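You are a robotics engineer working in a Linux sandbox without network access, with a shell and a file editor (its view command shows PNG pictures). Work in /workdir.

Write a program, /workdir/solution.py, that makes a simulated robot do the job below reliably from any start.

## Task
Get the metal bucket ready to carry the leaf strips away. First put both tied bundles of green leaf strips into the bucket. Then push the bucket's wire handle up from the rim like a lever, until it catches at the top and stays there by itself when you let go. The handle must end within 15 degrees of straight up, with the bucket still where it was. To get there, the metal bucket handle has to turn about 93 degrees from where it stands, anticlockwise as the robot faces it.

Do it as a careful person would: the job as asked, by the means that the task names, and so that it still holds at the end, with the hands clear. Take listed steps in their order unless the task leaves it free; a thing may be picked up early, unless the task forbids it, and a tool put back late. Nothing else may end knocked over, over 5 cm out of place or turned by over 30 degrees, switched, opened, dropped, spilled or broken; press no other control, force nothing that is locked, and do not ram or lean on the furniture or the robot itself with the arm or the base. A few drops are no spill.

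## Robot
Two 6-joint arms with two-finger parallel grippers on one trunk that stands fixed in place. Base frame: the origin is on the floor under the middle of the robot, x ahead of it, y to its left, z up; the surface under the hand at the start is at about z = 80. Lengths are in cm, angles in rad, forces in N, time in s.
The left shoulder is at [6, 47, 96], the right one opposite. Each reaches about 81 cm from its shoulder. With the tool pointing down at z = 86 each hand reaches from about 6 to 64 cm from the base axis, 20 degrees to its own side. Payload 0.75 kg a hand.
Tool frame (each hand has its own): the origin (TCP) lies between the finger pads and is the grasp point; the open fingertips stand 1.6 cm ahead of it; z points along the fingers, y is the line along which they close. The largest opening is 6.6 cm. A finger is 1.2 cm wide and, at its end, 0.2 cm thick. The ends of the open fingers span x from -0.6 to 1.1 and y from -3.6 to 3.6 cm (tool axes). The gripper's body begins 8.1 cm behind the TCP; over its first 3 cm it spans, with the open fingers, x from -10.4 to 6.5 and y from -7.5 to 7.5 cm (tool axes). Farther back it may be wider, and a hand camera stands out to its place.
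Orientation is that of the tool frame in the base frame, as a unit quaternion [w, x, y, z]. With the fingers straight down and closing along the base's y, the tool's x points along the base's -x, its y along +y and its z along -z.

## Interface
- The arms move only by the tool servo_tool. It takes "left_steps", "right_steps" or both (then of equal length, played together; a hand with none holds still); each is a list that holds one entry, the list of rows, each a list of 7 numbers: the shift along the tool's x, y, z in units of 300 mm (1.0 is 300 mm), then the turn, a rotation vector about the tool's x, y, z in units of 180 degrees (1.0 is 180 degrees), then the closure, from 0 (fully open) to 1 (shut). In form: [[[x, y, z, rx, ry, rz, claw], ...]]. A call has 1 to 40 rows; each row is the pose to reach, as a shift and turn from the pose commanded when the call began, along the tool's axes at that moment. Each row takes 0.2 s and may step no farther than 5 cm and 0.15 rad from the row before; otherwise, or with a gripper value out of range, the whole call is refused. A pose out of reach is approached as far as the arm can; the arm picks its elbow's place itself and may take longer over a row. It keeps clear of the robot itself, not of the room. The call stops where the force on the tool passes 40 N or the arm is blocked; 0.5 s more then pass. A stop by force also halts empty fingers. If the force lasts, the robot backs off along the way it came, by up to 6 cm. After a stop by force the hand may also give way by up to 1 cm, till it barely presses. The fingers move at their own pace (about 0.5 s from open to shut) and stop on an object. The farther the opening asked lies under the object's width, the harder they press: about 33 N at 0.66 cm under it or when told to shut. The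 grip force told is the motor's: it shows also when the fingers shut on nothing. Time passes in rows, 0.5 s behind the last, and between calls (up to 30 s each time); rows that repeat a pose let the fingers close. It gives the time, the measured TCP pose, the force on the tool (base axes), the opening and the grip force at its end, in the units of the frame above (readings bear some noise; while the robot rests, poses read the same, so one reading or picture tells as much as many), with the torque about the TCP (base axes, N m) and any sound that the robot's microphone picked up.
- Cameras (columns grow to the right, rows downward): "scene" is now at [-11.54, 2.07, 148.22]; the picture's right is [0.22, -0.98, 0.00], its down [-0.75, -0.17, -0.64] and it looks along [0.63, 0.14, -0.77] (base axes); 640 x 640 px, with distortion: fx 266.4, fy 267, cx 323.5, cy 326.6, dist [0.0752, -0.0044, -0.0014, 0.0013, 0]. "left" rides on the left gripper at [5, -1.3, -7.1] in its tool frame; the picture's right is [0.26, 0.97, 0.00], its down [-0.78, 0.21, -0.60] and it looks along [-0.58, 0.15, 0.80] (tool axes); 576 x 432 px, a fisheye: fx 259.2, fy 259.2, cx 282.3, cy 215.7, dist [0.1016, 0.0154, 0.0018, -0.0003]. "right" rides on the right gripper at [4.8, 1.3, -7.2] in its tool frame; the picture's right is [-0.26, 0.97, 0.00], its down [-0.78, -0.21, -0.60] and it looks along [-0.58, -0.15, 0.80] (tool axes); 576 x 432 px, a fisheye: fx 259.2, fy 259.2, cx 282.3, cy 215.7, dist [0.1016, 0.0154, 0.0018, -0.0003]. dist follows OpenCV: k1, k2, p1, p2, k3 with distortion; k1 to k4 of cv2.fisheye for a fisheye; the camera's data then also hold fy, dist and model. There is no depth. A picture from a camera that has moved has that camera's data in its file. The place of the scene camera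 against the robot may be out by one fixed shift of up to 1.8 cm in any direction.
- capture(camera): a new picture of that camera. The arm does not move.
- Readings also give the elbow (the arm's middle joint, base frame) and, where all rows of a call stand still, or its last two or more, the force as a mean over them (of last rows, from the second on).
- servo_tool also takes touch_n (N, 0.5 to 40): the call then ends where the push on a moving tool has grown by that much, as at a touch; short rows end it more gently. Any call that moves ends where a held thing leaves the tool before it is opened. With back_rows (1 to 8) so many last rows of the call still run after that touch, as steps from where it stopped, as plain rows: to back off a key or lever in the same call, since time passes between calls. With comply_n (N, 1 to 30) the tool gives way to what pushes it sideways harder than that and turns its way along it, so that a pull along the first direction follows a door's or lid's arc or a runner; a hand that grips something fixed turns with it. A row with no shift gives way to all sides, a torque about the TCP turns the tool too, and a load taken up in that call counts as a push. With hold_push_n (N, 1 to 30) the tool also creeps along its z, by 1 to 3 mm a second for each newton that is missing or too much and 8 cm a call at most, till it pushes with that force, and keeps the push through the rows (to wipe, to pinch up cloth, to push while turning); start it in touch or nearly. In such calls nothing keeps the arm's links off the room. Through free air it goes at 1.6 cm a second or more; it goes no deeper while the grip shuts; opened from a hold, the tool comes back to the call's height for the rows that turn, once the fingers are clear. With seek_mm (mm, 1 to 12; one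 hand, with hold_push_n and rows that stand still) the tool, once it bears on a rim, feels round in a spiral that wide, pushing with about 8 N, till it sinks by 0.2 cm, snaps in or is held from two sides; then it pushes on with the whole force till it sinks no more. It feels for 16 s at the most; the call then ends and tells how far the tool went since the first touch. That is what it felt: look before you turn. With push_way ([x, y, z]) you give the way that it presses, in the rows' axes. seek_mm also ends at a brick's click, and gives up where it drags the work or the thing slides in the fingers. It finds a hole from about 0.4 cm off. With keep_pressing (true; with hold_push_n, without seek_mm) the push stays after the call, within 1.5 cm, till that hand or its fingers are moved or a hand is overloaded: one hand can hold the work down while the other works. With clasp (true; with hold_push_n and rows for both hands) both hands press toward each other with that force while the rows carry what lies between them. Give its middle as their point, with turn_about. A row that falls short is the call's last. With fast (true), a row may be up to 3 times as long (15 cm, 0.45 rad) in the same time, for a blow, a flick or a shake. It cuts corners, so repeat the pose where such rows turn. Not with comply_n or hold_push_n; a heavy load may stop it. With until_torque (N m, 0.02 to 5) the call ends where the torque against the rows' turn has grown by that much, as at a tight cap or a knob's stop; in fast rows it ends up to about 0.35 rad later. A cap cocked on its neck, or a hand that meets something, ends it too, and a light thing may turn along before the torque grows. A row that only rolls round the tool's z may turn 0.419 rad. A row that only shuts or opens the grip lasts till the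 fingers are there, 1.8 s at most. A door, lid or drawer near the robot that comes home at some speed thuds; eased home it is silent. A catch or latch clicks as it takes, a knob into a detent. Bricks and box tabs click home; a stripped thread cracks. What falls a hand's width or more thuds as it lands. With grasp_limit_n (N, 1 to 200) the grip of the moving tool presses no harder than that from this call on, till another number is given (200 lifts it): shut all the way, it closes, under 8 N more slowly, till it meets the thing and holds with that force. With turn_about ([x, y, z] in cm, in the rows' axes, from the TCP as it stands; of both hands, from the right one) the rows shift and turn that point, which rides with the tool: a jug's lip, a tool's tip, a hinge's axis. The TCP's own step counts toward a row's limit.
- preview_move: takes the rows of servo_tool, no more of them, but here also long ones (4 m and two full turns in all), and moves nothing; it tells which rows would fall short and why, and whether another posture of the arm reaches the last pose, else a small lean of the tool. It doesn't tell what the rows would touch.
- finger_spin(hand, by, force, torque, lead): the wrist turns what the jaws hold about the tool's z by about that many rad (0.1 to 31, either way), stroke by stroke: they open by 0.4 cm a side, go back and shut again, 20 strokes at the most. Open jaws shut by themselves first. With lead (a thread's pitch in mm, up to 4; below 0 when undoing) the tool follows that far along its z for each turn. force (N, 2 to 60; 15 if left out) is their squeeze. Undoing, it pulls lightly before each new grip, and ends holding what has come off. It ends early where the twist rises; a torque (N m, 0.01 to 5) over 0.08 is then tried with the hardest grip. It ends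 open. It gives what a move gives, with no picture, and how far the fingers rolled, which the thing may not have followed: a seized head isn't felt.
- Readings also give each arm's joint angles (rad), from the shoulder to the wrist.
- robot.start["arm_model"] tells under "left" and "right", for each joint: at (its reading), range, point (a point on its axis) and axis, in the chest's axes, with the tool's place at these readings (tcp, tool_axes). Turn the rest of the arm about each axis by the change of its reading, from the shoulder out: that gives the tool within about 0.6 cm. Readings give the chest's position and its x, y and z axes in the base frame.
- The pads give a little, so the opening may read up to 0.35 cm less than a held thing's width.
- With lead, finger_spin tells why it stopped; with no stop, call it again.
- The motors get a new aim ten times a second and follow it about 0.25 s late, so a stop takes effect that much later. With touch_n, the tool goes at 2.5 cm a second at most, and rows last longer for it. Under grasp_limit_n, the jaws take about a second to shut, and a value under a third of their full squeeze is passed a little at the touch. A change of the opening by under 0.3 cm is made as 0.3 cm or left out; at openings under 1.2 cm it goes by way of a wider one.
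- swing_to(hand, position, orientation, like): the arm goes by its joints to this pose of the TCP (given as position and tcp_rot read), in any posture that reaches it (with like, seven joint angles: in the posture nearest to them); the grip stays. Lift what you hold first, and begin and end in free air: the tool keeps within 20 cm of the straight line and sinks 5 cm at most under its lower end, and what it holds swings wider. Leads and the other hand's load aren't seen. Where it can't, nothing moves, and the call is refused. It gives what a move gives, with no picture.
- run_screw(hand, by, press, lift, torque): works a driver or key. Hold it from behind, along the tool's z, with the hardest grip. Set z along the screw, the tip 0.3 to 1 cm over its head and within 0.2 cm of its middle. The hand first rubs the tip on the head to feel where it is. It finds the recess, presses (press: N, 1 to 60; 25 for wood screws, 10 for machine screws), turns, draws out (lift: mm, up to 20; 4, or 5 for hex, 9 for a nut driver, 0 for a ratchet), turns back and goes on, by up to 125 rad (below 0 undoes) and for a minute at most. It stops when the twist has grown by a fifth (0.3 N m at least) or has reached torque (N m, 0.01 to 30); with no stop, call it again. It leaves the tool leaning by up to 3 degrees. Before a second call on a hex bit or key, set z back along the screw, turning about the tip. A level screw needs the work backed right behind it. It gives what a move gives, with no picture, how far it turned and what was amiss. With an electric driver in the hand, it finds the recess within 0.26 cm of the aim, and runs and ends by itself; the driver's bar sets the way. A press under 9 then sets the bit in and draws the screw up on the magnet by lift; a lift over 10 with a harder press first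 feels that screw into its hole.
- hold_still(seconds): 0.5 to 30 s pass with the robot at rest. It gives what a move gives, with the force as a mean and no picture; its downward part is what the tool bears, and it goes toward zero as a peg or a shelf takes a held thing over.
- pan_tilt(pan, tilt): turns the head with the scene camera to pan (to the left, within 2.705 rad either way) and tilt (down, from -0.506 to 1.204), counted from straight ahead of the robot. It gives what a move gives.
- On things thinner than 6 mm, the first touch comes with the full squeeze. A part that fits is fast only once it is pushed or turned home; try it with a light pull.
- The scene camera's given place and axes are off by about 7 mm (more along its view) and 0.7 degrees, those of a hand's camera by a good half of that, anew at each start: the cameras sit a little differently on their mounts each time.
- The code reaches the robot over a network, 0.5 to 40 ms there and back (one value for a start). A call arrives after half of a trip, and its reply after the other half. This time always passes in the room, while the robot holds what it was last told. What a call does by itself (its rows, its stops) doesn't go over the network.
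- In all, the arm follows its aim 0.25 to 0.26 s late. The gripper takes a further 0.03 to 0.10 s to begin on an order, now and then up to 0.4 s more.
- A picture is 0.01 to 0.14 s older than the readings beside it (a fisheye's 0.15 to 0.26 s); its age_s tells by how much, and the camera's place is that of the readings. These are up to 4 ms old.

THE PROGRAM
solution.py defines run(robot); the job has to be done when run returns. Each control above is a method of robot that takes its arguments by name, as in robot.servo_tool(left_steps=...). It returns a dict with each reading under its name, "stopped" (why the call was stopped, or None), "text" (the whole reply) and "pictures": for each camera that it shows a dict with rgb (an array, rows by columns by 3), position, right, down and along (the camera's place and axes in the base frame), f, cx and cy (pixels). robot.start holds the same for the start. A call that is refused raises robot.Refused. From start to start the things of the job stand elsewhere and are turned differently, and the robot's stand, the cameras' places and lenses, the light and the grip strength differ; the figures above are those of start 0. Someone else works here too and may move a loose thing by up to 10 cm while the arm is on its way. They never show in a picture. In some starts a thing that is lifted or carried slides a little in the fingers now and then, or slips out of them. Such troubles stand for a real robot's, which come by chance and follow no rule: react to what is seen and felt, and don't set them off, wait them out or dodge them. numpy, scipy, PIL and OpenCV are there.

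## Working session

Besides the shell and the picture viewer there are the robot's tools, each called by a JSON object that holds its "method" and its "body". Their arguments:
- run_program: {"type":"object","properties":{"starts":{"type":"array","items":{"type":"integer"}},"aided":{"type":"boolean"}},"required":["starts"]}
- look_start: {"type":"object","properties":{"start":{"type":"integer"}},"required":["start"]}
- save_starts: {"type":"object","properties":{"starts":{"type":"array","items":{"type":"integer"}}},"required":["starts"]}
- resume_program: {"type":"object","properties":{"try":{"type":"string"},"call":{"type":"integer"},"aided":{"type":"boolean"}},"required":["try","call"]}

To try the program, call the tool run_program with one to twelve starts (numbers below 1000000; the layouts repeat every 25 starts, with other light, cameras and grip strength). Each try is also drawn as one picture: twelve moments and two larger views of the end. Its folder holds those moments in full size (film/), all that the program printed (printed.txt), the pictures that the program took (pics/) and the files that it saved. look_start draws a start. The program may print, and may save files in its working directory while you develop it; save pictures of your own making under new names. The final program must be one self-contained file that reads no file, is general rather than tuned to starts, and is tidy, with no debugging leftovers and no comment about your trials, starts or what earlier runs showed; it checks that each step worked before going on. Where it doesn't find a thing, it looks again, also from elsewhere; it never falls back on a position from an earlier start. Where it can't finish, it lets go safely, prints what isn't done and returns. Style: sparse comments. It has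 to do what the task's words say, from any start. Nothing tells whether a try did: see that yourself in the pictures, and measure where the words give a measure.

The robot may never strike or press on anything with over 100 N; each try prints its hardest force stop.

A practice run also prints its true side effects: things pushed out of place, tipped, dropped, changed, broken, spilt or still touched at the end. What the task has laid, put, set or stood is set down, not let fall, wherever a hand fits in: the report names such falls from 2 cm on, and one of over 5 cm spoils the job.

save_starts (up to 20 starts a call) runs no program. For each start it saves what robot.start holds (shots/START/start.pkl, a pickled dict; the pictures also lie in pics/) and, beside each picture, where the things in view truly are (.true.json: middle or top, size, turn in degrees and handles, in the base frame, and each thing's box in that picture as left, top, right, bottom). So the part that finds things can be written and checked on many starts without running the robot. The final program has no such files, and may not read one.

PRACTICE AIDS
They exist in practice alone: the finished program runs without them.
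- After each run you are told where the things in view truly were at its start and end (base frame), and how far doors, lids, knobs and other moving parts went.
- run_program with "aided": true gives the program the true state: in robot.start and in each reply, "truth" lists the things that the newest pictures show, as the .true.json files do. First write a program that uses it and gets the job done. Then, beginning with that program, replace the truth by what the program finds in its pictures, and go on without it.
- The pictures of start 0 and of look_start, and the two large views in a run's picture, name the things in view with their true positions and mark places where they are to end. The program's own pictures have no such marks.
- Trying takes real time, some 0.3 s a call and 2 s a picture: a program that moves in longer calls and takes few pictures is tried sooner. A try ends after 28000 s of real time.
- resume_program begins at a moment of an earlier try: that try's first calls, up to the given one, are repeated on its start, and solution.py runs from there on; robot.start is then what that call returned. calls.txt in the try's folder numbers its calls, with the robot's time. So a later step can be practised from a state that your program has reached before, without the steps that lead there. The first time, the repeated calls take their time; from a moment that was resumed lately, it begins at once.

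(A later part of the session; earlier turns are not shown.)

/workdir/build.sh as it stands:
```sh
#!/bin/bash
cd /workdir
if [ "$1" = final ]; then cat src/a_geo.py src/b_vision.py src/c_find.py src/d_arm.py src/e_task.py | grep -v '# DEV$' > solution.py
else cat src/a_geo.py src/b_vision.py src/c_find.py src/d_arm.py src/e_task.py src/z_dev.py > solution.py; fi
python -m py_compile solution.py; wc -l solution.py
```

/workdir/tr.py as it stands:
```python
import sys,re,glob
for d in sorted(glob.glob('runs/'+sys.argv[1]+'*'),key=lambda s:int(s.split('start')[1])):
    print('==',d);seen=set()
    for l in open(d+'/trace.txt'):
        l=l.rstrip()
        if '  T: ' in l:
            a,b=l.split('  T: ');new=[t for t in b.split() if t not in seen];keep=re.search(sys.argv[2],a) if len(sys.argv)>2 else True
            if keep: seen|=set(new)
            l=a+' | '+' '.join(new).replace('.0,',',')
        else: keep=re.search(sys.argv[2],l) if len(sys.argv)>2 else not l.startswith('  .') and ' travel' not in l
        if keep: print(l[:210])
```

```bash
cd /workdir; rm -rf src_ctx8b; cp -r src src_ctx8b; python tr.py 044 "holds|hand over| rest |inside" | cut -c1-75; grep -l "slipped out" runs/0[23]*/printed.txt runs/04*/printed.txt
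```

```text
== runs/044_start412
3 holds [11.2,7.43,4.83,2.35,8.26,5.3,4.58,2.47] 0.0
6 holds [7.16,4.37,2.18,1.73,7.93,2.9,2.36,1.67] 7.0
55 rest 2.1 [1.46,6.0,40.0,79.13,4.52,0.86]
104 rest 1.72 [1.93,5.0,38.0,81.6,4.7,0.9]
115 inside 59.0 [11.93,8.46] 0.94 | b[52.4,-5.4,88.3,-36,67,80.4] K[46,-2,9
== runs/044_start429
3 holds [11.32,7.41,5.17,4.01,11.38,7.89,5.74,2.75] 0.0
6 holds [4.81,2.91,1.79,1.46,4.35,2.7,1.75,1.67] 2.74
16 hand over [32.11,2.0,1.57] 2.95
43 rest 1.66 [1.88,6.5,36.0,79.15,4.37,1.45]
61 hand over [32.09,4.0,1.57] 4.14
87 rest 1.77 [1.74,6.5,34.0,79.0,4.55,1.43]
98 inside 71.5 [9.2,12.2] 0.96 | b[43.2,-1.3,87.9,63,59,80.4] K[41,-7,93,0,
== runs/044_start439
3 holds [20.91,15.4,12.93,11.39,17.12,12.63,12.1,11.84] 0.0
6 holds [4.48,2.35,1.79,1.46,3.78,2.08,1.75,1.67] 3.25
16 hand over [32.06,6.0,1.57] 4.5
43 rest 1.59 [1.97,6.0,34.0,79.35,4.62,1.62]
61 hand over [36.13,-2.0,1.57] 3.31
87 rest 1.69 [1.83,6.5,36.0,77.58,4.7,1.64]
98 inside 82.75 [10.61,14.45] 0.99 | b[42.4,-6,88,-127,59,80.4] K[41,-12,93
== runs/044_start462
3 holds [9.26,8.27,6.09,2.71,9.16,6.46,3.93,3.42] 0.0
6 holds [6.84,4.12,2.14,1.73,7.8,2.9,2.31,1.67] 7.01
49 rest 2.47 [1.38,4.5,40.0,83.0,5.11,0.95]
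88 rest 1.82 [1.8,5.0,38.0,82.24,4.52,0.83]
99 inside 58.5 [12.37,8.84] 1.0 | b[50.2,-3,88.4,87,90,80.4] K[46,-2,93,0,0
== runs/044_start464
3 holds [17.57,12.56,11.54,9.38,15.4,11.42,9.91,10.47] 0.0
6 holds [4.48,2.35,1.79,1.46,3.78,2.08,1.75,1.67] 2.87
16 hand over [31.16,6.0,1.57] 5.19
43 rest 1.71 [1.78,6.0,38.0,78.0,4.38,1.68]
61 hand over [35.18,-2.0,1.57] 1.95
88 rest 1.7 [1.84,6.0,32.0,79.39,4.38,1.6]
99 inside 80.5 [13.46,10.77] 0.98 | b[42.5,-5.5,88.1,-124,63,80.4] K[41,-12
== runs/044_start504
3 holds [11.78,7.68,5.42,4.34,9.04,8.19,6.0,2.83] 0.0
6 holds [5.07,3.13,1.79,1.46,4.56,2.89,1.75,1.67] 3.11
22 hand over [33.26,4.0,1.57] 3.18
50 rest 1.63 [1.86,6.5,38.0,78.29,4.51,1.46]
68 hand over [33.28,4.0,1.57] 3.12
94 rest 1.66 [1.86,6.5,36.0,79.19,4.47,1.43]
105 inside 27.75 [3.54,15.2] 0.98 | b[38.5,-0.9,88.4,149,90,80.4] K[41,-7,9
runs/033_start307/printed.txt
```

```bash
cd /workdir && ./build.sh final && grep -n "note(\|trace(\|LOG\|\.info\|debug\|DEV\|open(" solution.py; awk 'length>108' solution.py; grep -n "^\s*#" solution.py | grep -v -- "-----"; md5sum solution.py
```

```text
1321 solution.py
28:# Narrower than the joints' ranges: a straight elbow or wrist is singular.
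317:# An outline holds, for each of its points: the point, the tangent, the outward direction
318:# and the mix of maps that falls in that direction.
430:    # Green beside the former silhouette counts less, as it may lie behind the bundle.
692:            # The stretched arm's friction can read as a push, so it goes on while it gains ground.
851:        # Too flat or too far from the wall, it would slide down.
1158:            # With the elbow turning the same way, the joints' friction does not read as a push.
1244:            # The wire stands out from the rim by less than a centimetre.
1256:        # Fingers that slide on under the wire while it is still low would drag the bucket along.
5f098b145e46f89543d08a0a6bf05d71  solution.py
```

{"method": "run_program", "body": {"starts": [1032,1033,1034,1035,1036,1037,1038,1039,1040,1041,1043,1044]}}

```text
start 1032: the program ran to its end; ended at 145 s after 82 calls; force stops 0; side effects: none; picture: runs/045_start1032/film.png
truly, at the start (base frame, cm): fresh strip bundle middle [34.8, 45.1, 81.3], turned 80.0 degrees; metal bucket middle [36.0, 3.0, 93.0], turned 0.0 degrees; fresh strip bundle middle [38.3, 25.7, 81.3], turned 128.0 degrees; metal bucket handle middle [36.0, -6.3, 103.5], turned to 93.0 degrees (shut 93.0, open -93.0); leaf trimming middle [54.0, -43.5, 80.2], turned 25.0 degrees; cabbage seedling middle [58.8, 42.8, 86.5], turned 0.0 degrees
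truly, at the end (base frame, cm): fresh strip bundle middle [42.9, -0.2, 88.4], turned -47.0 degrees; metal bucket middle [36.1, 3.1, 93.0], turned 0.0 degrees; fresh strip bundle middle [36.9, -4.2, 88.3], turned -73.0 degrees; metal bucket handle middle [36.1, 3.6, 113.3], turned to -2.8 degrees (shut 93.0, open -93.0); leaf trimming middle [54.0, -43.5, 80.2], turned 25.0 degrees; cabbage seedling middle [58.8, 42.8, 86.5], turned 0.0 degrees
truly, parts that move: metal bucket handle turns from 93 (shut) to -93 (open) degrees: 93 at the start, -2.8 to 93 on the way, -2.8 at the end; left bench drawer slides from 0 (shut) to 320 (open) mm: 0 at the start, 0 to 0 on the way, 0 at the end; part of a fresh leaf strip turns from 0 (shut) to 45 (open) degrees: 3.8 at the start, 3.8 to 3.8 on the way, 3.8 at the end; part of a fresh leaf strip turns from 0 (shut) to 45 (open) degrees: 3.7 at the start, 3.7 to 3.7 on the way, 3.7 at the end; part of a fresh leaf strip turns from 0 (shut) to 45 (open) degrees: 3.2 at the start, 3.2 to 3.2 on the way, 3.2 at the end; part of a fresh leaf strip turns from 0 (shut) to 45 (open) degrees: -0 at the start, -0 to -0 on the way, -0 at the end; part of a fresh leaf strip turns from 0 (shut) to 45 (open) degrees: 2.5 at the start, 2.5 to 2.5 on the way, 2.5 at the end; part of a fresh leaf strip turns from 0 (shut) to 45 (open) degrees: -0 at the start, -0 to -0 on the way, -0 at the end
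Done: both bundles are in the bucket and its handle stands upright.

start 1033: the program ran to its end; ended at 151 s after 86 calls; force stops 0; side effects: none; picture: runs/045_start1033/film.png
truly, at the start (base frame, cm): fresh strip bundle middle [40.1, 32.7, 81.3], turned 105.0 degrees; metal bucket middle [41.0, -2.0, 93.0], turned 0.0 degrees; fresh strip bundle middle [45.0, 21.0, 81.3], turned 0.0 degrees; metal bucket handle middle [41.0, -11.3, 103.5], turned to 93.0 degrees (shut 93.0, open -93.0)
truly, at the end (base frame, cm): fresh strip bundle middle [46.9, -5.0, 88.1], turned -44.0 degrees; metal bucket middle [41.3, -1.8, 93.0], turned 1.0 degrees; fresh strip bundle middle [41.3, -8.5, 88.2], turned 119.0 degrees; metal bucket handle middle [41.3, -2.3, 113.3], turned to 3.3 degrees (shut 93.0, open -93.0)
truly, parts that move: metal bucket handle turns from 93 (shut) to -93 (open) degrees: 93 at the start, 3.3 to 93 on the way, 3.3 at the end; left bench drawer slides from 0 (shut) to 320 (open) mm: 0 at the start, 0 to 0 on the way, 0 at the end; part of a fresh leaf strip turns from 0 (shut) to 45 (open) degrees: 0 at the start, 0 to 0 on the way, 0 at the end; part of a fresh leaf strip turns from 0 (shut) to 45 (open) degrees: 0 at the start, 0 to 0 on the way, 0 at the end; part of a fresh leaf strip turns from 0 (shut) to 45 (open) degrees: 0 at the start, 0 to 0 on the way, 0 at the end; part of a fresh leaf strip turns from 0 (shut) to 45 (open) degrees: 0 at the start, 0 to 0 on the way, 0 at the end; part of a fresh leaf strip turns from 0 (shut) to 45 (open) degrees: 0 at the start, 0 to 0 on the way, 0 at the end; part of a fresh leaf strip turns from 0 (shut) to 45 (open) degrees: 0 at the start, 0 to 0 on the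 way, 0 at the end
Done: both bundles are in the bucket and its handle stands upright.

start 1034: the program ran to its end; ended at 170 s after 95 calls; force stops 0; side effects: none; picture: runs/045_start1034/film.png
truly, at the start (base frame, cm): fresh strip bundle middle [34.9, 40.3, 81.3], turned -36.0 degrees; metal bucket middle [41.0, -2.0, 93.0], turned 0.0 degrees; fresh strip bundle middle [39.4, 20.6, 81.3], turned -37.0 degrees; metal bucket handle middle [41.0, -11.3, 103.5], turned to 93.0 degrees (shut 93.0, open -93.0)
truly, at the end (base frame, cm): fresh strip bundle middle [47.5, -5.7, 88.4], turned -44.0 degrees; metal bucket middle [40.9, -1.9, 93.0], turned -1.0 degrees; fresh strip bundle middle [42.4, -9.4, 88.4], turned 116.0 degrees; metal bucket handle middle [40.9, -2.5, 113.3], turned to 3.9 degrees (shut 93.0, open -93.0)
truly, parts that move: metal bucket handle turns from 93 (shut) to -93 (open) degrees: 93 at the start, 3.9 to 93 on the way, 3.9 at the end; left bench drawer slides from 0 (shut) to 320 (open) mm: 0 at the start, 0 to 0 on the way, 0 at the end; part of a fresh leaf strip turns from 0 (shut) to 45 (open) degrees: -0 at the start, -0 to -0 on the way, -0 at the end; part of a fresh leaf strip turns from 0 (shut) to 45 (open) degrees: -0 at the start, -0 to -0 on the way, -0 at the end; part of a fresh leaf strip turns from 0 (shut) to 45 (open) degrees: 0 at the start, 0 to 0 on the way, 0 at the end; part of a fresh leaf strip turns from 0 (shut) to 45 (open) degrees: 0 at the start, 0 to 0 on the way, 0 at the end; part of a fresh leaf strip turns from 0 (shut) to 45 (open) degrees: 0 at the start, 0 to 0 on the way, 0 at the end; part of a fresh leaf strip turns from 0 (shut) to 45 (open) degrees: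 -0 at the start, -0 to -0 on the way, -0 at the end
Done: both bundles are in the bucket and its handle stands upright.

start 1035: the program ran to its end; ended at 145 s after 79 calls; force stops 0; side effects: none; picture: runs/045_start1035/film.png
truly, at the start (base frame, cm): fresh strip bundle middle [41.1, 36.7, 81.3], turned 93.0 degrees; metal bucket middle [41.0, -2.0, 93.0], turned 0.0 degrees; fresh strip bundle middle [40.6, 18.5, 81.3], turned 2.0 degrees; metal bucket handle middle [41.0, -11.3, 103.5], turned to 93.0 degrees (shut 93.0, open -93.0)
truly, at the end (base frame, cm): fresh strip bundle middle [48.3, -4.6, 88.4], turned -44.0 degrees; metal bucket middle [41.2, -1.8, 93.0], turned 1.0 degrees; fresh strip bundle middle [42.7, -8.5, 88.2], turned 117.0 degrees; metal bucket handle middle [41.1, -1.5, 113.3], turned to -1.8 degrees (shut 93.0, open -93.0)
truly, parts that move: metal bucket handle turns from 93 (shut) to -93 (open) degrees: 93 at the start, -1.8 to 93 on the way, -1.8 at the end; left bench drawer slides from 0 (shut) to 320 (open) mm: 0 at the start, 0 to 0 on the way, 0 at the end; part of a fresh leaf strip turns from 0 (shut) to 45 (open) degrees: 0 at the start, 0 to 0 on the way, 0 at the end; part of a fresh leaf strip turns from 0 (shut) to 45 (open) degrees: 0 at the start, 0 to 0 on the way, 0 at the end; part of a fresh leaf strip turns from 0 (shut) to 45 (open) degrees: 0 at the start, 0 to 0 on the way, 0 at the end; part of a fresh leaf strip turns from 0 (shut) to 45 (open) degrees: 0 at the start, 0 to 0 on the way, 0 at the end; part of a fresh leaf strip turns from 0 (shut) to 45 (open) degrees: -0 at the start, -0 to -0 on the way, -0 at the end; part of a fresh leaf strip turns from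 0 (shut) to 45 (open) degrees: -3.2 at the start, -3.2 to -3.2 on the way, -3.2 at the end
Done: both bundles are in the bucket and its handle stands upright.

start 1036: the program ran to its end; ended at 181 s after 100 calls; force stops 0; side effects: none; picture: runs/045_start1036/film.png
truly, at the start (base frame, cm): fresh strip bundle middle [50.5, 42.3, 81.3], turned 93.0 degrees; metal bucket middle [46.0, 3.0, 93.0], turned 0.0 degrees; fresh strip bundle middle [42.2, 25.4, 81.3], turned 44.0 degrees; metal bucket handle middle [46.0, -6.3, 103.5], turned to 93.0 degrees (shut 93.0, open -93.0)
truly, at the end (base frame, cm): fresh strip bundle middle [53.1, 0.4, 88.3], turned -39.0 degrees; metal bucket middle [46.2, 3.2, 93.0], turned 1.0 degrees; fresh strip bundle middle [47.5, -3.1, 88.0], turned -65.0 degrees; metal bucket handle middle [46.2, 3.2, 113.3], turned to -0.1 degrees (shut 93.0, open -93.0)
truly, parts that move: metal bucket handle turns from 93 (shut) to -93 (open) degrees: 93 at the start, -0.1 to 93 on the way, -0.1 at the end; left bench drawer slides from 0 (shut) to 320 (open) mm: 0 at the start, 0 to 0 on the way, 0 at the end; middle bench drawer slides from 0 (shut) to 320 (open) mm: 0 at the start, 0 to 0 on the way, 0 at the end; part of a fresh leaf strip turns from 0 (shut) to 45 (open) degrees: 3.2 at the start, 3.2 to 3.2 on the way, 3.2 at the end; part of a fresh leaf strip turns from 0 (shut) to 45 (open) degrees: -0 at the start, -0 to -0 on the way, -0 at the end; part of a fresh leaf strip turns from 0 (shut) to 45 (open) degrees: -0 at the start, -0 to -0 on the way, -0 at the end; part of a fresh leaf strip turns from 0 (shut) to 45 (open) degrees: 3.7 at the start, 3.7 to 3.7 on the way, 3.7 at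 the end; part of a fresh leaf strip turns from 0 (shut) to 45 (open) degrees: -0 at the start, -0 to -0 on the way, -0 at the end
Done: both bundles are in the bucket and its handle stands upright.

start 1037: the program ran to its end; ended at 205 s after 120 calls; force stops 0; side effects: none; picture: runs/045_start1037/film.png
truly, at the start (base frame, cm): fresh strip bundle middle [47.2, 33.3, 81.3], turned -16.0 degrees; metal bucket middle [46.0, -2.0, 93.0], turned 0.0 degrees; fresh strip bundle middle [41.7, 23.0, 81.3], turned -170.0 degrees; metal bucket handle middle [46.0, -11.3, 103.5], turned to 93.0 degrees (shut 93.0, open -93.0)
truly, at the end (base frame, cm): fresh strip bundle middle [52.6, -5.1, 88.3], turned -37.0 degrees; metal bucket middle [46.2, -1.6, 93.0], turned 1.0 degrees; fresh strip bundle middle [47.1, -8.6, 88.2], turned -59.0 degrees; metal bucket handle middle [46.2, -1.7, 113.3], turned to 0.5 degrees (shut 93.0, open -93.0)
truly, parts that move: metal bucket handle turns from 93 (shut) to -93 (open) degrees: 93 at the start, 0.5 to 93 on the way, 0.5 at the end; left bench drawer slides from 0 (shut) to 320 (open) mm: 0 at the start, 0 to 0 on the way, 0 at the end; part of a fresh leaf strip turns from 0 (shut) to 45 (open) degrees: -0 at the start, -0 to -0 on the way, -0 at the end; part of a fresh leaf strip turns from 0 (shut) to 45 (open) degrees: -0 at the start, -0 to -0 on the way, -0 at the end; part of a fresh leaf strip turns from 0 (shut) to 45 (open) degrees: -0 at the start, -0 to -0 on the way, -0 at the end; part of a fresh leaf strip turns from 0 (shut) to 45 (open) degrees: 0 at the start, 0 to 0 on the way, 0 at the end; part of a fresh leaf strip turns from 0 (shut) to 45 (open) degrees: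 0 at the start, 0 to 0 on the way, 0 at the end; part of a fresh leaf strip turns from 0 (shut) to 45 (open) degrees: 0 at the start, 0 to 0 on the way, 0 at the end
Done: both bundles are in the bucket and its handle stands upright.

start 1038: the program ran to its end; ended at 177 s after 100 calls; force stops 0; side effects: none; picture: runs/045_start1038/film.png
truly, at the start (base frame, cm): fresh strip bundle middle [38.6, 41.1, 81.3], turned -87.0 degrees; metal bucket middle [41.0, -2.0, 93.0], turned 0.0 degrees; fresh strip bundle middle [35.8, 16.8, 81.3], turned 173.0 degrees; metal bucket handle middle [41.0, -11.3, 103.5], turned to 93.0 degrees (shut 93.0, open -93.0)
truly, at the end (base frame, cm): fresh strip bundle middle [47.0, -5.1, 88.2], turned 142.0 degrees; metal bucket middle [40.9, -1.9, 93.0], turned -1.0 degrees; fresh strip bundle middle [39.7, -4.0, 88.4], turned -114.0 degrees; metal bucket handle middle [40.9, -2.6, 113.2], turned to 4.5 degrees (shut 93.0, open -93.0)
truly, parts that move: metal bucket handle turns from 93 (shut) to -93 (open) degrees: 93 at the start, 4.5 to 93 on the way, 4.5 at the end; left bench drawer slides from 0 (shut) to 320 (open) mm: 0 at the start, 0 to 0 on the way, 0 at the end; part of a fresh leaf strip turns from 0 (shut) to 45 (open) degrees: 0 at the start, 0 to 0 on the way, 0 at the end; part of a fresh leaf strip turns from 0 (shut) to 45 (open) degrees: 0 at the start, 0 to 0 on the way, 0 at the end; part of a fresh leaf strip turns from 0 (shut) to 45 (open) degrees: 0 at the start, 0 to 0 on the way, 0 at the end; part of a fresh leaf strip turns from 0 (shut) to 45 (open) degrees: 0 at the start, 0 to 0 on the way, 0 at the end; part of a fresh leaf strip turns from 0 (shut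) to 45 (open) degrees: -0 at the start, -0 to -0 on the way, -0 at the end; part of a fresh leaf strip turns from 0 (shut) to 45 (open) degrees: -3.2 at the start, -3.2 to -3.2 on the way, -3.2 at the end
Done: both bundles are in the bucket and its handle stands upright.

start 1039: the program ran to its end; ended at 252 s after 129 calls; force stops 0; side effects: none; picture: runs/045_start1039/film.png
truly, at the start (base frame, cm): fresh strip bundle middle [38.8, 31.1, 81.3], turned 174.0 degrees; metal bucket middle [41.0, -12.0, 93.0], turned 0.0 degrees; fresh strip bundle middle [42.9, 12.6, 81.3], turned -174.0 degrees; metal bucket handle middle [41.0, -21.3, 103.5], turned to 93.0 degrees (shut 93.0, open -93.0); part of a fresh leaf strip middle [57.2, -42.3, 80.4], turned to -3.8 degrees (shut 0.0, open 45.0)
truly, at the end (base frame, cm): fresh strip bundle middle [42.5, -4.7, 88.3], turned 61.0 degrees; metal bucket middle [41.0, -12.0, 93.0], turned 0.0 degrees; fresh strip bundle middle [47.5, -9.2, 88.2], turned -144.0 degrees; metal bucket handle middle [41.0, -12.1, 113.3], turned to 1.1 degrees (shut 93.0, open -93.0); part of a fresh leaf strip middle [57.2, -42.3, 80.4], turned to -3.8 degrees (shut 0.0, open 45.0)
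truly, parts that move: metal bucket handle turns from 93 (shut) to -93 (open) degrees: 93 at the start, 1.1 to 93 on the way, 1.1 at the end; part of a fresh leaf strip turns from 0 (shut) to 45 (open) degrees: -3.8 at the start, -3.8 to 0 on the way, -3.8 at the end; left bench drawer slides from 0 (shut) to 320 (open) mm: 0 at the start, 0 to 0 on the way, 0 at the end; middle bench drawer slides from 0 (shut) to 320 (open) mm: 0 at the start, 0 to 0 on the way, 0 at the end; part of a fresh leaf strip turns from 0 (shut) to 45 (open) degrees: 0 at the start, 0 to 0 on the way, 0 at the end; part of a fresh leaf strip turns from 0 (shut) to 45 (open) degrees: -3.2 at the start, -3.2 to -3.2 on the way, -3.2 at the end; part of a fresh leaf strip turns from 0 (shut) to 45 (open) degrees: -3.8 at the start, -3.8 to -3.8 on the way, -3.8 at the end; part of a fresh leaf strip turns from 0 (shut) to 45 (open) degrees: -3.8 at the start, -3.8 to -3.8 on the way, -3.8 at the end
Done: both bundles are in the bucket and its handle stands upright.

start 1040: the program ran to its end; ended at 168 s after 96 calls; force stops 0; side effects: none; picture: runs/045_start1040/film.png
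truly, at the start (base frame, cm): fresh strip bundle middle [37.3, 29.0, 81.3], turned 10.0 degrees; metal bucket middle [41.0, -2.0, 93.0], turned 0.0 degrees; fresh strip bundle middle [40.4, 17.6, 81.3], turned 12.0 degrees; metal bucket handle middle [41.0, -11.3, 103.5], turned to 93.0 degrees (shut 93.0, open -93.0)
truly, at the end (base frame, cm): fresh strip bundle middle [48.2, -4.3, 88.3], turned -41.0 degrees; metal bucket middle [41.2, -1.7, 93.0], turned 1.0 degrees; fresh strip bundle middle [42.3, -8.4, 88.2], turned 112.0 degrees; metal bucket handle middle [41.2, -2.0, 113.3], turned to 1.7 degrees (shut 93.0, open -93.0)
truly, parts that move: metal bucket handle turns from 93 (shut) to -93 (open) degrees: 93 at the start, 1.7 to 93 on the way, 1.7 at the end; left bench drawer slides from 0 (shut) to 320 (open) mm: 0 at the start, 0 to 0 on the way, 0 at the end; middle bench drawer slides from 0 (shut) to 320 (open) mm: 0 at the start, 0 to 0 on the way, 0 at the end; part of a fresh leaf strip turns from 0 (shut) to 45 (open) degrees: 0 at the start, 0 to 0 on the way, 0 at the end; part of a fresh leaf strip turns from 0 (shut) to 45 (open) degrees: 0 at the start, 0 to 0 on the way, 0 at the end; part of a fresh leaf strip turns from 0 (shut) to 45 (open) degrees: 0 at the start, 0 to 0 on the way, 0 at the end; part of a fresh leaf strip turns from 0 (shut) to 45 (open) degrees: 0 at the start, 0 to 0 on the way, 0 at the end; part of a fresh leaf strip turns from 0 (shut) to 45 (open) degrees: -0 at the start, -0 to -0 on the way, -0 at the end
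Done: both bundles are in the bucket and its handle stands upright.

start 1041: the program ran to its end; ended at 204 s after 129 calls; force stops 0; side effects: none; picture: runs/045_start1041/film.png
truly, at the start (base frame, cm): fresh strip bundle middle [28.9, 46.2, 81.3], turned 11.0 degrees; metal bucket middle [36.0, 3.0, 93.0], turned 0.0 degrees; fresh strip bundle middle [35.1, 24.4, 81.3], turned 20.0 degrees; metal bucket handle middle [36.0, -6.3, 103.5], turned to 93.0 degrees (shut 93.0, open -93.0); leaf trimming middle [54.0, -43.5, 80.2], turned 25.0 degrees; cabbage seedling middle [58.8, 42.8, 86.5], turned 0.0 degrees
truly, at the end (base frame, cm): fresh strip bundle middle [42.5, -0.6, 88.4], turned -47.0 degrees; metal bucket middle [36.2, 3.3, 93.0], turned 1.0 degrees; fresh strip bundle middle [37.0, -4.1, 88.4], turned -68.0 degrees; metal bucket handle middle [36.2, 3.4, 113.3], turned to -0.9 degrees (shut 93.0, open -93.0); leaf trimming middle [54.0, -43.5, 80.2], turned 25.0 degrees; cabbage seedling middle [58.8, 42.8, 86.5], turned 0.0 degrees
truly, parts that move: metal bucket handle turns from 93 (shut) to -93 (open) degrees: 93 at the start, -0.9 to 93 on the way, -0.9 at the end; left bench drawer slides from 0 (shut) to 320 (open) mm: 0 at the start, 0 to 0 on the way, 0 at the end; part of a fresh leaf strip turns from 0 (shut) to 45 (open) degrees: 3.8 at the start, 3.8 to 3.8 on the way, 3.8 at the end; part of a fresh leaf strip turns from 0 (shut) to 45 (open) degrees: 3.7 at the start, 3.7 to 3.7 on the way, 3.7 at the end; part of a fresh leaf strip turns from 0 (shut) to 45 (open) degrees: 3.2 at the start, 3.2 to 3.2 on the way, 3.2 at the end; part of a fresh leaf strip turns from 0 (shut) to 45 (open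) degrees: -0 at the start, -0 to -0 on the way, -0 at the end; part of a fresh leaf strip turns from 0 (shut) to 45 (open) degrees: -0 at the start, -0 to -0 on the way, -0 at the end; part of a fresh leaf strip turns from 0 (shut) to 45 (open) degrees: 0 at the start, 0 to 0 on the way, 0 at the end
Setback: a bundle shifted in the fingers
Done: both bundles are in the bucket and its handle stands upright.

start 1043: the program ran to its end; ended at 148 s after 82 calls; force stops 0; side effects: none; picture: runs/045_start1043/film.png
truly, at the start (base frame, cm): fresh strip bundle middle [41.4, 35.4, 81.3], turned -62.0 degrees; metal bucket middle [41.0, -2.0, 93.0], turned 0.0 degrees; fresh strip bundle middle [45.8, 19.3, 81.3], turned 166.0 degrees; metal bucket handle middle [41.0, -11.3, 103.5], turned to 93.0 degrees (shut 93.0, open -93.0)
truly, at the end (base frame, cm): fresh strip bundle middle [47.5, -4.3, 88.2], turned 142.0 degrees; metal bucket middle [41.1, -1.7, 93.0], turned 0.0 degrees; fresh strip bundle middle [42.5, -8.5, 88.2], turned -67.0 degrees; metal bucket handle middle [41.1, -1.0, 113.3], turned to -4.4 degrees (shut 93.0, open -93.0)
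truly, parts that move: metal bucket handle turns from 93 (shut) to -93 (open) degrees: 93 at the start, -4.5 to 93 on the way, -4.4 at the end; left bench drawer slides from 0 (shut) to 320 (open) mm: 0 at the start, 0 to 0 on the way, 0 at the end; part of a fresh leaf strip turns from 0 (shut) to 45 (open) degrees: 0 at the start, 0 to 3.7 on the way, 0 at the end; part of a fresh leaf strip turns from 0 (shut) to 45 (open) degrees: 0 at the start, 0 to 0 on the way, 0 at the end; part of a fresh leaf strip turns from 0 (shut) to 45 (open) degrees: 0 at the start, 0 to 0 on the way, 0 at the end; part of a fresh leaf strip turns from 0 (shut) to 45 (open) degrees: 0 at the start, 0 to 0 on the way, 0 at the end; part of a fresh leaf strip turns from 0 (shut) to 45 (open) degrees: -0 at the start, -0 to -0 on the way, -0 at the end; part of a fresh leaf strip turns from 0 (shut) to 45 (open) degrees: -3.2 at the start, -3.2 to -3.2 on the way, -3.2 at the end
Done: both bundles are in the bucket and its handle stands upright.

start 1044: the program ran to its end; ended at 146 s after 80 calls; force stops 0; side effects: none; picture: runs/045_start1044/film.png
truly, at the start (base frame, cm): fresh strip bundle middle [42.8, 41.3, 81.3], turned -54.0 degrees; metal bucket middle [36.0, 3.0, 93.0], turned 0.0 degrees; fresh strip bundle middle [29.9, 28.5, 81.3], turned -80.0 degrees; metal bucket handle middle [36.0, -6.3, 103.5], turned to 93.0 degrees (shut 93.0, open -93.0); leaf trimming middle [54.0, -43.5, 80.2], turned 25.0 degrees; cabbage seedling middle [58.8, 42.8, 86.5], turned 0.0 degrees
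truly, at the end (base frame, cm): fresh strip bundle middle [41.7, -0.9, 88.3], turned 131.0 degrees; metal bucket middle [36.0, 3.3, 93.0], turned -1.0 degrees; fresh strip bundle middle [35.5, -3.7, 88.3], turned 109.0 degrees; metal bucket handle middle [36.0, 2.8, 113.3], turned to 3.3 degrees (shut 93.0, open -93.0); leaf trimming middle [54.0, -43.5, 80.2], turned 25.0 degrees; cabbage seedling middle [58.8, 42.8, 86.5], turned 0.0 degrees
truly, parts that move: metal bucket handle turns from 93 (shut) to -93 (open) degrees: 93 at the start, 3.3 to 93 on the way, 3.3 at the end; left bench drawer slides from 0 (shut) to 320 (open) mm: 0 at the start, 0 to 0 on the way, 0 at the end; part of a fresh leaf strip turns from 0 (shut) to 45 (open) degrees: 3.8 at the start, 3.8 to 3.8 on the way, 3.8 at the end; part of a fresh leaf strip turns from 0 (shut) to 45 (open) degrees: 3.7 at the start, 3.7 to 3.7 on the way, 3.7 at the end; part of a fresh leaf strip turns from 0 (shut) to 45 (open) degrees: 3.2 at the start, 3.2 to 3.2 on the way, 3.2 at the end; part of a fresh leaf strip turns from 0 (shut) to 45 (open) degrees: -0 at the start, -0 to -0 on the way, -0 at the end; part of a fresh leaf strip turns from 0 (shut) to 45 (open) degrees: 2.5 at the start, 2.5 to 2.5 on the way, 2.5 at the end; part of a fresh leaf strip turns from 0 (shut) to 45 (open) degrees: -0 at the start, -0 to -0 on the way, -0 at the end
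Done: both bundles are in the bucket and its handle stands upright.
```

{"method": "run_program", "body": {"starts": [1042,1045,1046,1047,1048,1049,1050]}}

```text
start 1042: the program ran to its end; ended at 165 s after 97 calls; force stops 0; side effects: none; picture: runs/046_start1042/film.png
truly, at the start (base frame, cm): fresh strip bundle middle [43.0, 39.9, 81.3], turned 113.0 degrees; metal bucket middle [36.0, 3.0, 93.0], turned 0.0 degrees; fresh strip bundle middle [38.4, 24.7, 81.3], turned -152.0 degrees; metal bucket handle middle [36.0, -6.3, 103.5], turned to 93.0 degrees (shut 93.0, open -93.0); leaf trimming middle [54.0, -43.5, 80.2], turned 25.0 degrees; cabbage seedling middle [58.8, 42.8, 86.5], turned 0.0 degrees
truly, at the end (base frame, cm): fresh strip bundle middle [42.7, 0.7, 88.2], turned -41.0 degrees; metal bucket middle [36.2, 3.3, 93.0], turned 1.0 degrees; fresh strip bundle middle [37.2, -3.5, 88.2], turned 114.0 degrees; metal bucket handle middle [36.1, 3.4, 113.3], turned to -1.0 degrees (shut 93.0, open -93.0); leaf trimming middle [54.0, -43.5, 80.2], turned 25.0 degrees; cabbage seedling middle [58.8, 42.8, 86.5], turned 0.0 degrees
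truly, parts that move: metal bucket handle turns from 93 (shut) to -93 (open) degrees: 93 at the start, -1 to 93 on the way, -1 at the end; part of a fresh leaf strip turns from 0 (shut) to 45 (open) degrees: 3.8 at the start, 3.8 to 3.8 on the way, 3.8 at the end; left bench drawer slides from 0 (shut) to 320 (open) mm: 0 at the start, 0 to 0 on the way, 0 at the end; part of a fresh leaf strip turns from 0 (shut) to 45 (open) degrees: 3.8 at the start, 3.8 to 3.8 on the way, 3.8 at the end; part of a fresh leaf strip turns from 0 (shut) to 45 (open) degrees: 3.7 at the start, 3.7 to 3.7 on the way, 3.7 at the end; part of a fresh leaf strip turns from 0 (shut) to 45 (open) degrees: 3.2 at the start, 3.2 to 3.2 on the way, 3.2 at the end; part of a fresh leaf strip turns from 0 (shut) to 45 (open) degrees: -0 at the start, -0 to -0 on the way, -0 at the end; part of a fresh leaf strip turns from 0 (shut) to 45 (open) degrees: -0 at the start, -0 to -0 on the way, -0 at the end
Done: both bundles are in the bucket and its handle stands upright.

start 1045: the program ran to its end; ended at 176 s after 96 calls; force stops 0; side effects: none; picture: runs/046_start1045/film.png
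truly, at the start (base frame, cm): fresh strip bundle middle [36.5, 43.3, 81.3], turned 140.0 degrees; metal bucket middle [41.0, -2.0, 93.0], turned 0.0 degrees; fresh strip bundle middle [37.7, 23.8, 81.3], turned 177.0 degrees; metal bucket handle middle [41.0, -11.3, 103.5], turned to 93.0 degrees (shut 93.0, open -93.0)
truly, at the end (base frame, cm): fresh strip bundle middle [48.2, -4.6, 88.4], turned -42.0 degrees; metal bucket middle [40.9, -1.8, 93.0], turned -1.0 degrees; fresh strip bundle middle [43.3, -9.0, 88.4], turned -64.0 degrees; metal bucket handle middle [40.9, -2.3, 113.3], turned to 3.2 degrees (shut 93.0, open -93.0)
truly, parts that move: metal bucket handle turns from 93 (shut) to -93 (open) degrees: 93 at the start, 3.2 to 93 on the way, 3.2 at the end; left bench drawer slides from 0 (shut) to 320 (open) mm: 0 at the start, 0 to 0 on the way, 0 at the end; part of a fresh leaf strip turns from 0 (shut) to 45 (open) degrees: 0 at the start, 0 to 0 on the way, 0 at the end; part of a fresh leaf strip turns from 0 (shut) to 45 (open) degrees: 0 at the start, 0 to 0 on the way, 0 at the end; part of a fresh leaf strip turns from 0 (shut) to 45 (open) degrees: 0 at the start, 0 to 0 on the way, 0 at the end; part of a fresh leaf strip turns from 0 (shut) to 45 (open) degrees: -0 at the start, -0 to -0 on the way, -0 at the end; part of a fresh leaf strip turns from 0 (shut) to 45 (open) degrees: -3.2 at the start, -3.2 to -3.2 on the way, -3.2 at the end; part of a fresh leaf strip turns from 0 (shut) to 45 (open) degrees: 0 at the start, 0 to 0 on the way, 0 at the end
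Done: both bundles are in the bucket and its handle stands upright.

start 1046: the program ran to its end; ended at 140 s after 79 calls; force stops 0; side effects: none; picture: runs/046_start1046/film.png
truly, at the start (base frame, cm): fresh strip bundle middle [35.7, 37.1, 81.3], turned -53.0 degrees; metal bucket middle [41.0, -2.0, 93.0], turned 0.0 degrees; fresh strip bundle middle [39.4, 22.1, 81.3], turned 28.0 degrees; metal bucket handle middle [41.0, -11.3, 103.5], turned to 93.0 degrees (shut 93.0, open -93.0)
truly, at the end (base frame, cm): fresh strip bundle middle [47.4, -4.7, 88.3], turned 137.0 degrees; metal bucket middle [40.9, -1.8, 93.0], turned -1.0 degrees; fresh strip bundle middle [42.6, -9.0, 88.3], turned 108.0 degrees; metal bucket handle middle [40.9, -2.0, 113.3], turned to 1.3 degrees (shut 93.0, open -93.0)
truly, parts that move: metal bucket handle turns from 93 (shut) to -93 (open) degrees: 93 at the start, 1.3 to 93 on the way, 1.3 at the end; left bench drawer slides from 0 (shut) to 320 (open) mm: 0 at the start, 0 to 0 on the way, 0 at the end; part of a fresh leaf strip turns from 0 (shut) to 45 (open) degrees: -0 at the start, -0 to -0 on the way, -0 at the end; part of a fresh leaf strip turns from 0 (shut) to 45 (open) degrees: -0 at the start, -0 to -0 on the way, -0 at the end; part of a fresh leaf strip turns from 0 (shut) to 45 (open) degrees: 0 at the start, 0 to 0 on the way, 0 at the end; part of a fresh leaf strip turns from 0 (shut) to 45 (open) degrees: 0 at the start, 0 to 0 on the way, 0 at the end; part of a fresh leaf strip turns from 0 (shut) to 45 (open) degrees: 0 at the start, 0 to 0 on the way, 0 at the end; part of a fresh leaf strip turns from 0 (shut) to 45 (open) degrees: 0 at the start, 0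 to 0 on the way, 0 at the end
Done: both bundles are in the bucket and its handle stands upright.

start 1047: the program ran to its end; ended at 176 s after 98 calls; force stops 0; side effects: none; picture: runs/046_start1047/film.png
truly, at the start (base frame, cm): fresh strip bundle middle [31.5, 42.6, 81.3], turned 104.0 degrees; metal bucket middle [36.0, -2.0, 93.0], turned 0.0 degrees; fresh strip bundle middle [47.2, 28.5, 81.3], turned -90.0 degrees; metal bucket handle middle [36.0, -11.3, 103.5], turned to 93.0 degrees (shut 93.0, open -93.0); leaf trimming middle [54.0, -48.5, 80.2], turned 25.0 degrees; part of a fresh leaf strip middle [52.2, -32.3, 80.4], turned to -3.8 degrees (shut 0.0, open 45.0); cabbage seedling middle [58.8, 37.8, 86.5], turned 0.0 degrees; part of a fresh leaf strip middle [52.1, -30.9, 80.2], turned to -3.8 degrees (shut 0.0, open 45.0)
truly, at the end (base frame, cm): fresh strip bundle middle [40.7, -6.4, 88.0], turned 128.0 degrees; metal bucket middle [36.1, -1.8, 93.0], turned 0.0 degrees; fresh strip bundle middle [35.2, -8.0, 88.0], turned 115.0 degrees; metal bucket handle middle [36.1, -2.5, 113.3], turned to 4.4 degrees (shut 93.0, open -93.0); leaf trimming middle [54.0, -48.5, 80.2], turned 25.0 degrees; part of a fresh leaf strip middle [52.2, -32.3, 80.4], turned to -3.8 degrees (shut 0.0, open 45.0)
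truly, parts that move: metal bucket handle turns from 93 (shut) to -93 (open) degrees: 93 at the start, 4.4 to 93 on the way, 4.4 at the end; part of a fresh leaf strip turns from 0 (shut) to 45 (open) degrees: -3.8 at the start, -3.8 to -3.8 on the way, -3.8 at the end; part of a fresh leaf strip turns from 0 (shut) to 45 (open) degrees: -3.8 at the start, -3.8 to -3.8 on the way, -3.8 at the end; left bench drawer slides from 0 (shut) to 320 (open) mm: 0 at the start, 0 to 0 on the way, 0 at the end; part of a fresh leaf strip turns from 0 (shut) to 45 (open) degrees: 0 at the start, 0 to 0 on the way, 0 at the end; part of a fresh leaf strip turns from 0 (shut) to 45 (open) degrees: 0 at the start, 0 to 0 on the way, 0 at the end; part of a fresh leaf strip turns from 0 (shut) to 45 (open) degrees: 0 at the start, 0 to 0 on the way, 0 at the end; part of a fresh leaf strip turns from 0 (shut) to 45 (open) degrees: -0 at the start, -0 to -0 on the way, -0 at the end
Setback: a bundle was not where it had been
Done: both bundles are in the bucket and its handle stands upright.

start 1048: the program ran to its end; ended at 144 s after 80 calls; force stops 0; side effects: none; picture: runs/046_start1048/film.png
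truly, at the start (base frame, cm): fresh strip bundle middle [31.4, 33.6, 81.3], turned 64.0 degrees; metal bucket middle [36.0, -2.0, 93.0], turned 0.0 degrees; fresh strip bundle middle [33.0, 18.9, 81.3], turned -176.0 degrees; metal bucket handle middle [36.0, -11.3, 103.5], turned to 93.0 degrees (shut 93.0, open -93.0); leaf trimming middle [54.0, -48.5, 80.2], turned 25.0 degrees; part of a fresh leaf strip middle [52.2, -32.3, 80.4], turned to -3.8 degrees (shut 0.0, open 45.0); cabbage seedling middle [58.8, 37.8, 86.5], turned 0.0 degrees; part of a fresh leaf strip middle [52.1, -30.9, 80.2], turned to -3.8 degrees (shut 0.0, open 45.0)
truly, at the end (base frame, cm): fresh strip bundle middle [40.9, -6.4, 88.1], turned -53.0 degrees; metal bucket middle [36.0, -1.9, 93.0], turned 0.0 degrees; fresh strip bundle middle [34.7, -7.9, 87.9], turned -75.0 degrees; metal bucket handle middle [35.9, -2.7, 113.2], turned to 4.9 degrees (shut 93.0, open -93.0); leaf trimming middle [54.0, -48.5, 80.2], turned 25.0 degrees; part of a fresh leaf strip middle [52.2, -32.3, 80.4], turned to -3.8 degrees (shut 0.0, open 45.0)
truly, parts that move: metal bucket handle turns from 93 (shut) to -93 (open) degrees: 93 at the start, 4.9 to 93 on the way, 4.9 at the end; part of a fresh leaf strip turns from 0 (shut) to 45 (open) degrees: -3.8 at the start, -3.8 to -3.8 on the way, -3.8 at the end; part of a fresh leaf strip turns from 0 (shut) to 45 (open) degrees: -3.8 at the start, -3.8 to -3.8 on the way, -3.8 at the end; left bench drawer slides from 0 (shut) to 320 (open) mm: 0 at the start, 0 to 0 on the way, 0 at the end; part of a fresh leaf strip turns from 0 (shut) to 45 (open) degrees: 0 at the start, 0 to 0 on the way, 0 at the end; part of a fresh leaf strip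 turns from 0 (shut) to 45 (open) degrees: 0 at the start, 0 to 0 on the way, 0 at the end; part of a fresh leaf strip turns from 0 (shut) to 45 (open) degrees: 0 at the start, 0 to 0 on the way, 0 at the end; part of a fresh leaf strip turns from 0 (shut) to 45 (open) degrees: -0 at the start, -0 to -0 on the way, -0 at the end
Done: both bundles are in the bucket and its handle stands upright.

start 1049: the program ran to its end; ended at 176 s after 102 calls; force stops 0; side effects: none; picture: runs/046_start1049/film.png
truly, at the start (base frame, cm): fresh strip bundle middle [40.0, 47.2, 81.3], turned -102.0 degrees; metal bucket middle [46.0, 3.0, 93.0], turned 0.0 degrees; fresh strip bundle middle [40.3, 29.0, 81.3], turned 168.0 degrees; metal bucket handle middle [46.0, -6.3, 103.5], turned to 93.0 degrees (shut 93.0, open -93.0)
truly, at the end (base frame, cm): fresh strip bundle middle [52.5, 0.5, 88.2], turned 143.0 degrees; metal bucket middle [46.1, 3.3, 93.0], turned 0.0 degrees; fresh strip bundle middle [47.1, -3.2, 88.1], turned -57.0 degrees; metal bucket handle middle [46.1, 3.8, 113.3], turned to -3.2 degrees (shut 93.0, open -93.0)
truly, parts that move: metal bucket handle turns from 93 (shut) to -93 (open) degrees: 93 at the start, -3.2 to 93 on the way, -3.2 at the end; left bench drawer slides from 0 (shut) to 320 (open) mm: 0 at the start, 0 to 0 on the way, 0 at the end; part of a fresh leaf strip turns from 0 (shut) to 45 (open) degrees: 3.2 at the start, 3.2 to 3.2 on the way, 3.2 at the end; part of a fresh leaf strip turns from 0 (shut) to 45 (open) degrees: -0 at the start, -0 to -0 on the way, -0 at the end; part of a fresh leaf strip turns from 0 (shut) to 45 (open) degrees: -0 at the start, -0 to -0 on the way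, -0 at the end; part of a fresh leaf strip turns from 0 (shut) to 45 (open) degrees: 1.9 at the start, 1.9 to 1.9 on the way, 1.9 at the end; part of a fresh leaf strip turns from 0 (shut) to 45 (open) degrees: -0 at the start, -0 to -0 on the way, -0 at the end; part of a fresh leaf strip turns from 0 (shut) to 45 (open) degrees: 0 at the start, 0 to 0 on the way, 0 at the end
Done: both bundles are in the bucket and its handle stands upright.

start 1050: the program ran to its end; ended at 147 s after 85 calls; force stops 0; side effects: none; picture: runs/046_start1050/film.png
truly, at the start (base frame, cm): fresh strip bundle middle [31.1, 37.6, 81.3], turned -129.0 degrees; metal bucket middle [36.0, -2.0, 93.0], turned 0.0 degrees; fresh strip bundle middle [35.6, 23.3, 81.3], turned 173.0 degrees; metal bucket handle middle [36.0, -11.3, 103.5], turned to 93.0 degrees (shut 93.0, open -93.0); leaf trimming middle [54.0, -48.5, 80.2], turned 25.0 degrees; part of a fresh leaf strip middle [52.2, -32.3, 80.4], turned to -3.8 degrees (shut 0.0, open 45.0); cabbage seedling middle [58.8, 37.8, 86.5], turned 0.0 degrees; part of a fresh leaf strip middle [52.1, -30.9, 80.2], turned to -3.8 degrees (shut 0.0, open 45.0)
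truly, at the end (base frame, cm): fresh strip bundle middle [42.0, -5.2, 88.2], turned 132.0 degrees; metal bucket middle [36.0, -2.0, 93.0], turned 0.0 degrees; fresh strip bundle middle [36.8, -8.7, 88.2], turned -66.0 degrees; metal bucket handle middle [36.0, -2.2, 113.3], turned to 1.3 degrees (shut 93.0, open -93.0); leaf trimming middle [54.0, -48.5, 80.2], turned 25.0 degrees; part of a fresh leaf strip middle [52.2, -32.3, 80.4], turned to -3.8 degrees (shut 0.0, open 45.0)
truly, parts that move: metal bucket handle turns from 93 (shut) to -93 (open) degrees: 93 at the start, 1.3 to 93 on the way, 1.3 at the end; part of a fresh leaf strip turns from 0 (shut) to 45 (open) degrees: -3.8 at the start, -3.8 to -3.8 on the way, -3.8 at the end; part of a fresh leaf strip turns from 0 (shut) to 45 (open) degrees: -3.8 at the start, -3.8 to -3.8 on the way, -3.8 at the end; left bench drawer slides from 0 (shut) to 320 (open) mm: 0 at the start, 0 to 0 on the way, 0 at the end; part of a fresh leaf strip turns from 0 (shut) to 45 (open) degrees: 3.8 at the start, 3.8 to 3.8 on the way, 3.8 at the end; part of a fresh leaf strip turns from 0 (shut) to 45 (open) degrees: 3.7 at the start, 3.7 to 3.7 on the way, 3.7 at the end; part of a fresh leaf strip turns from 0 (shut) to 45 (open) degrees: 3.2 at the start, 3.2 to 3.2 on the way, 3.2 at the end; part of a fresh leaf strip turns from 0 (shut) to 45 (open) degrees: -0 at the start, -0 to -0 on the way, -0 at the end
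Done: both bundles are in the bucket and its handle stands upright.
```

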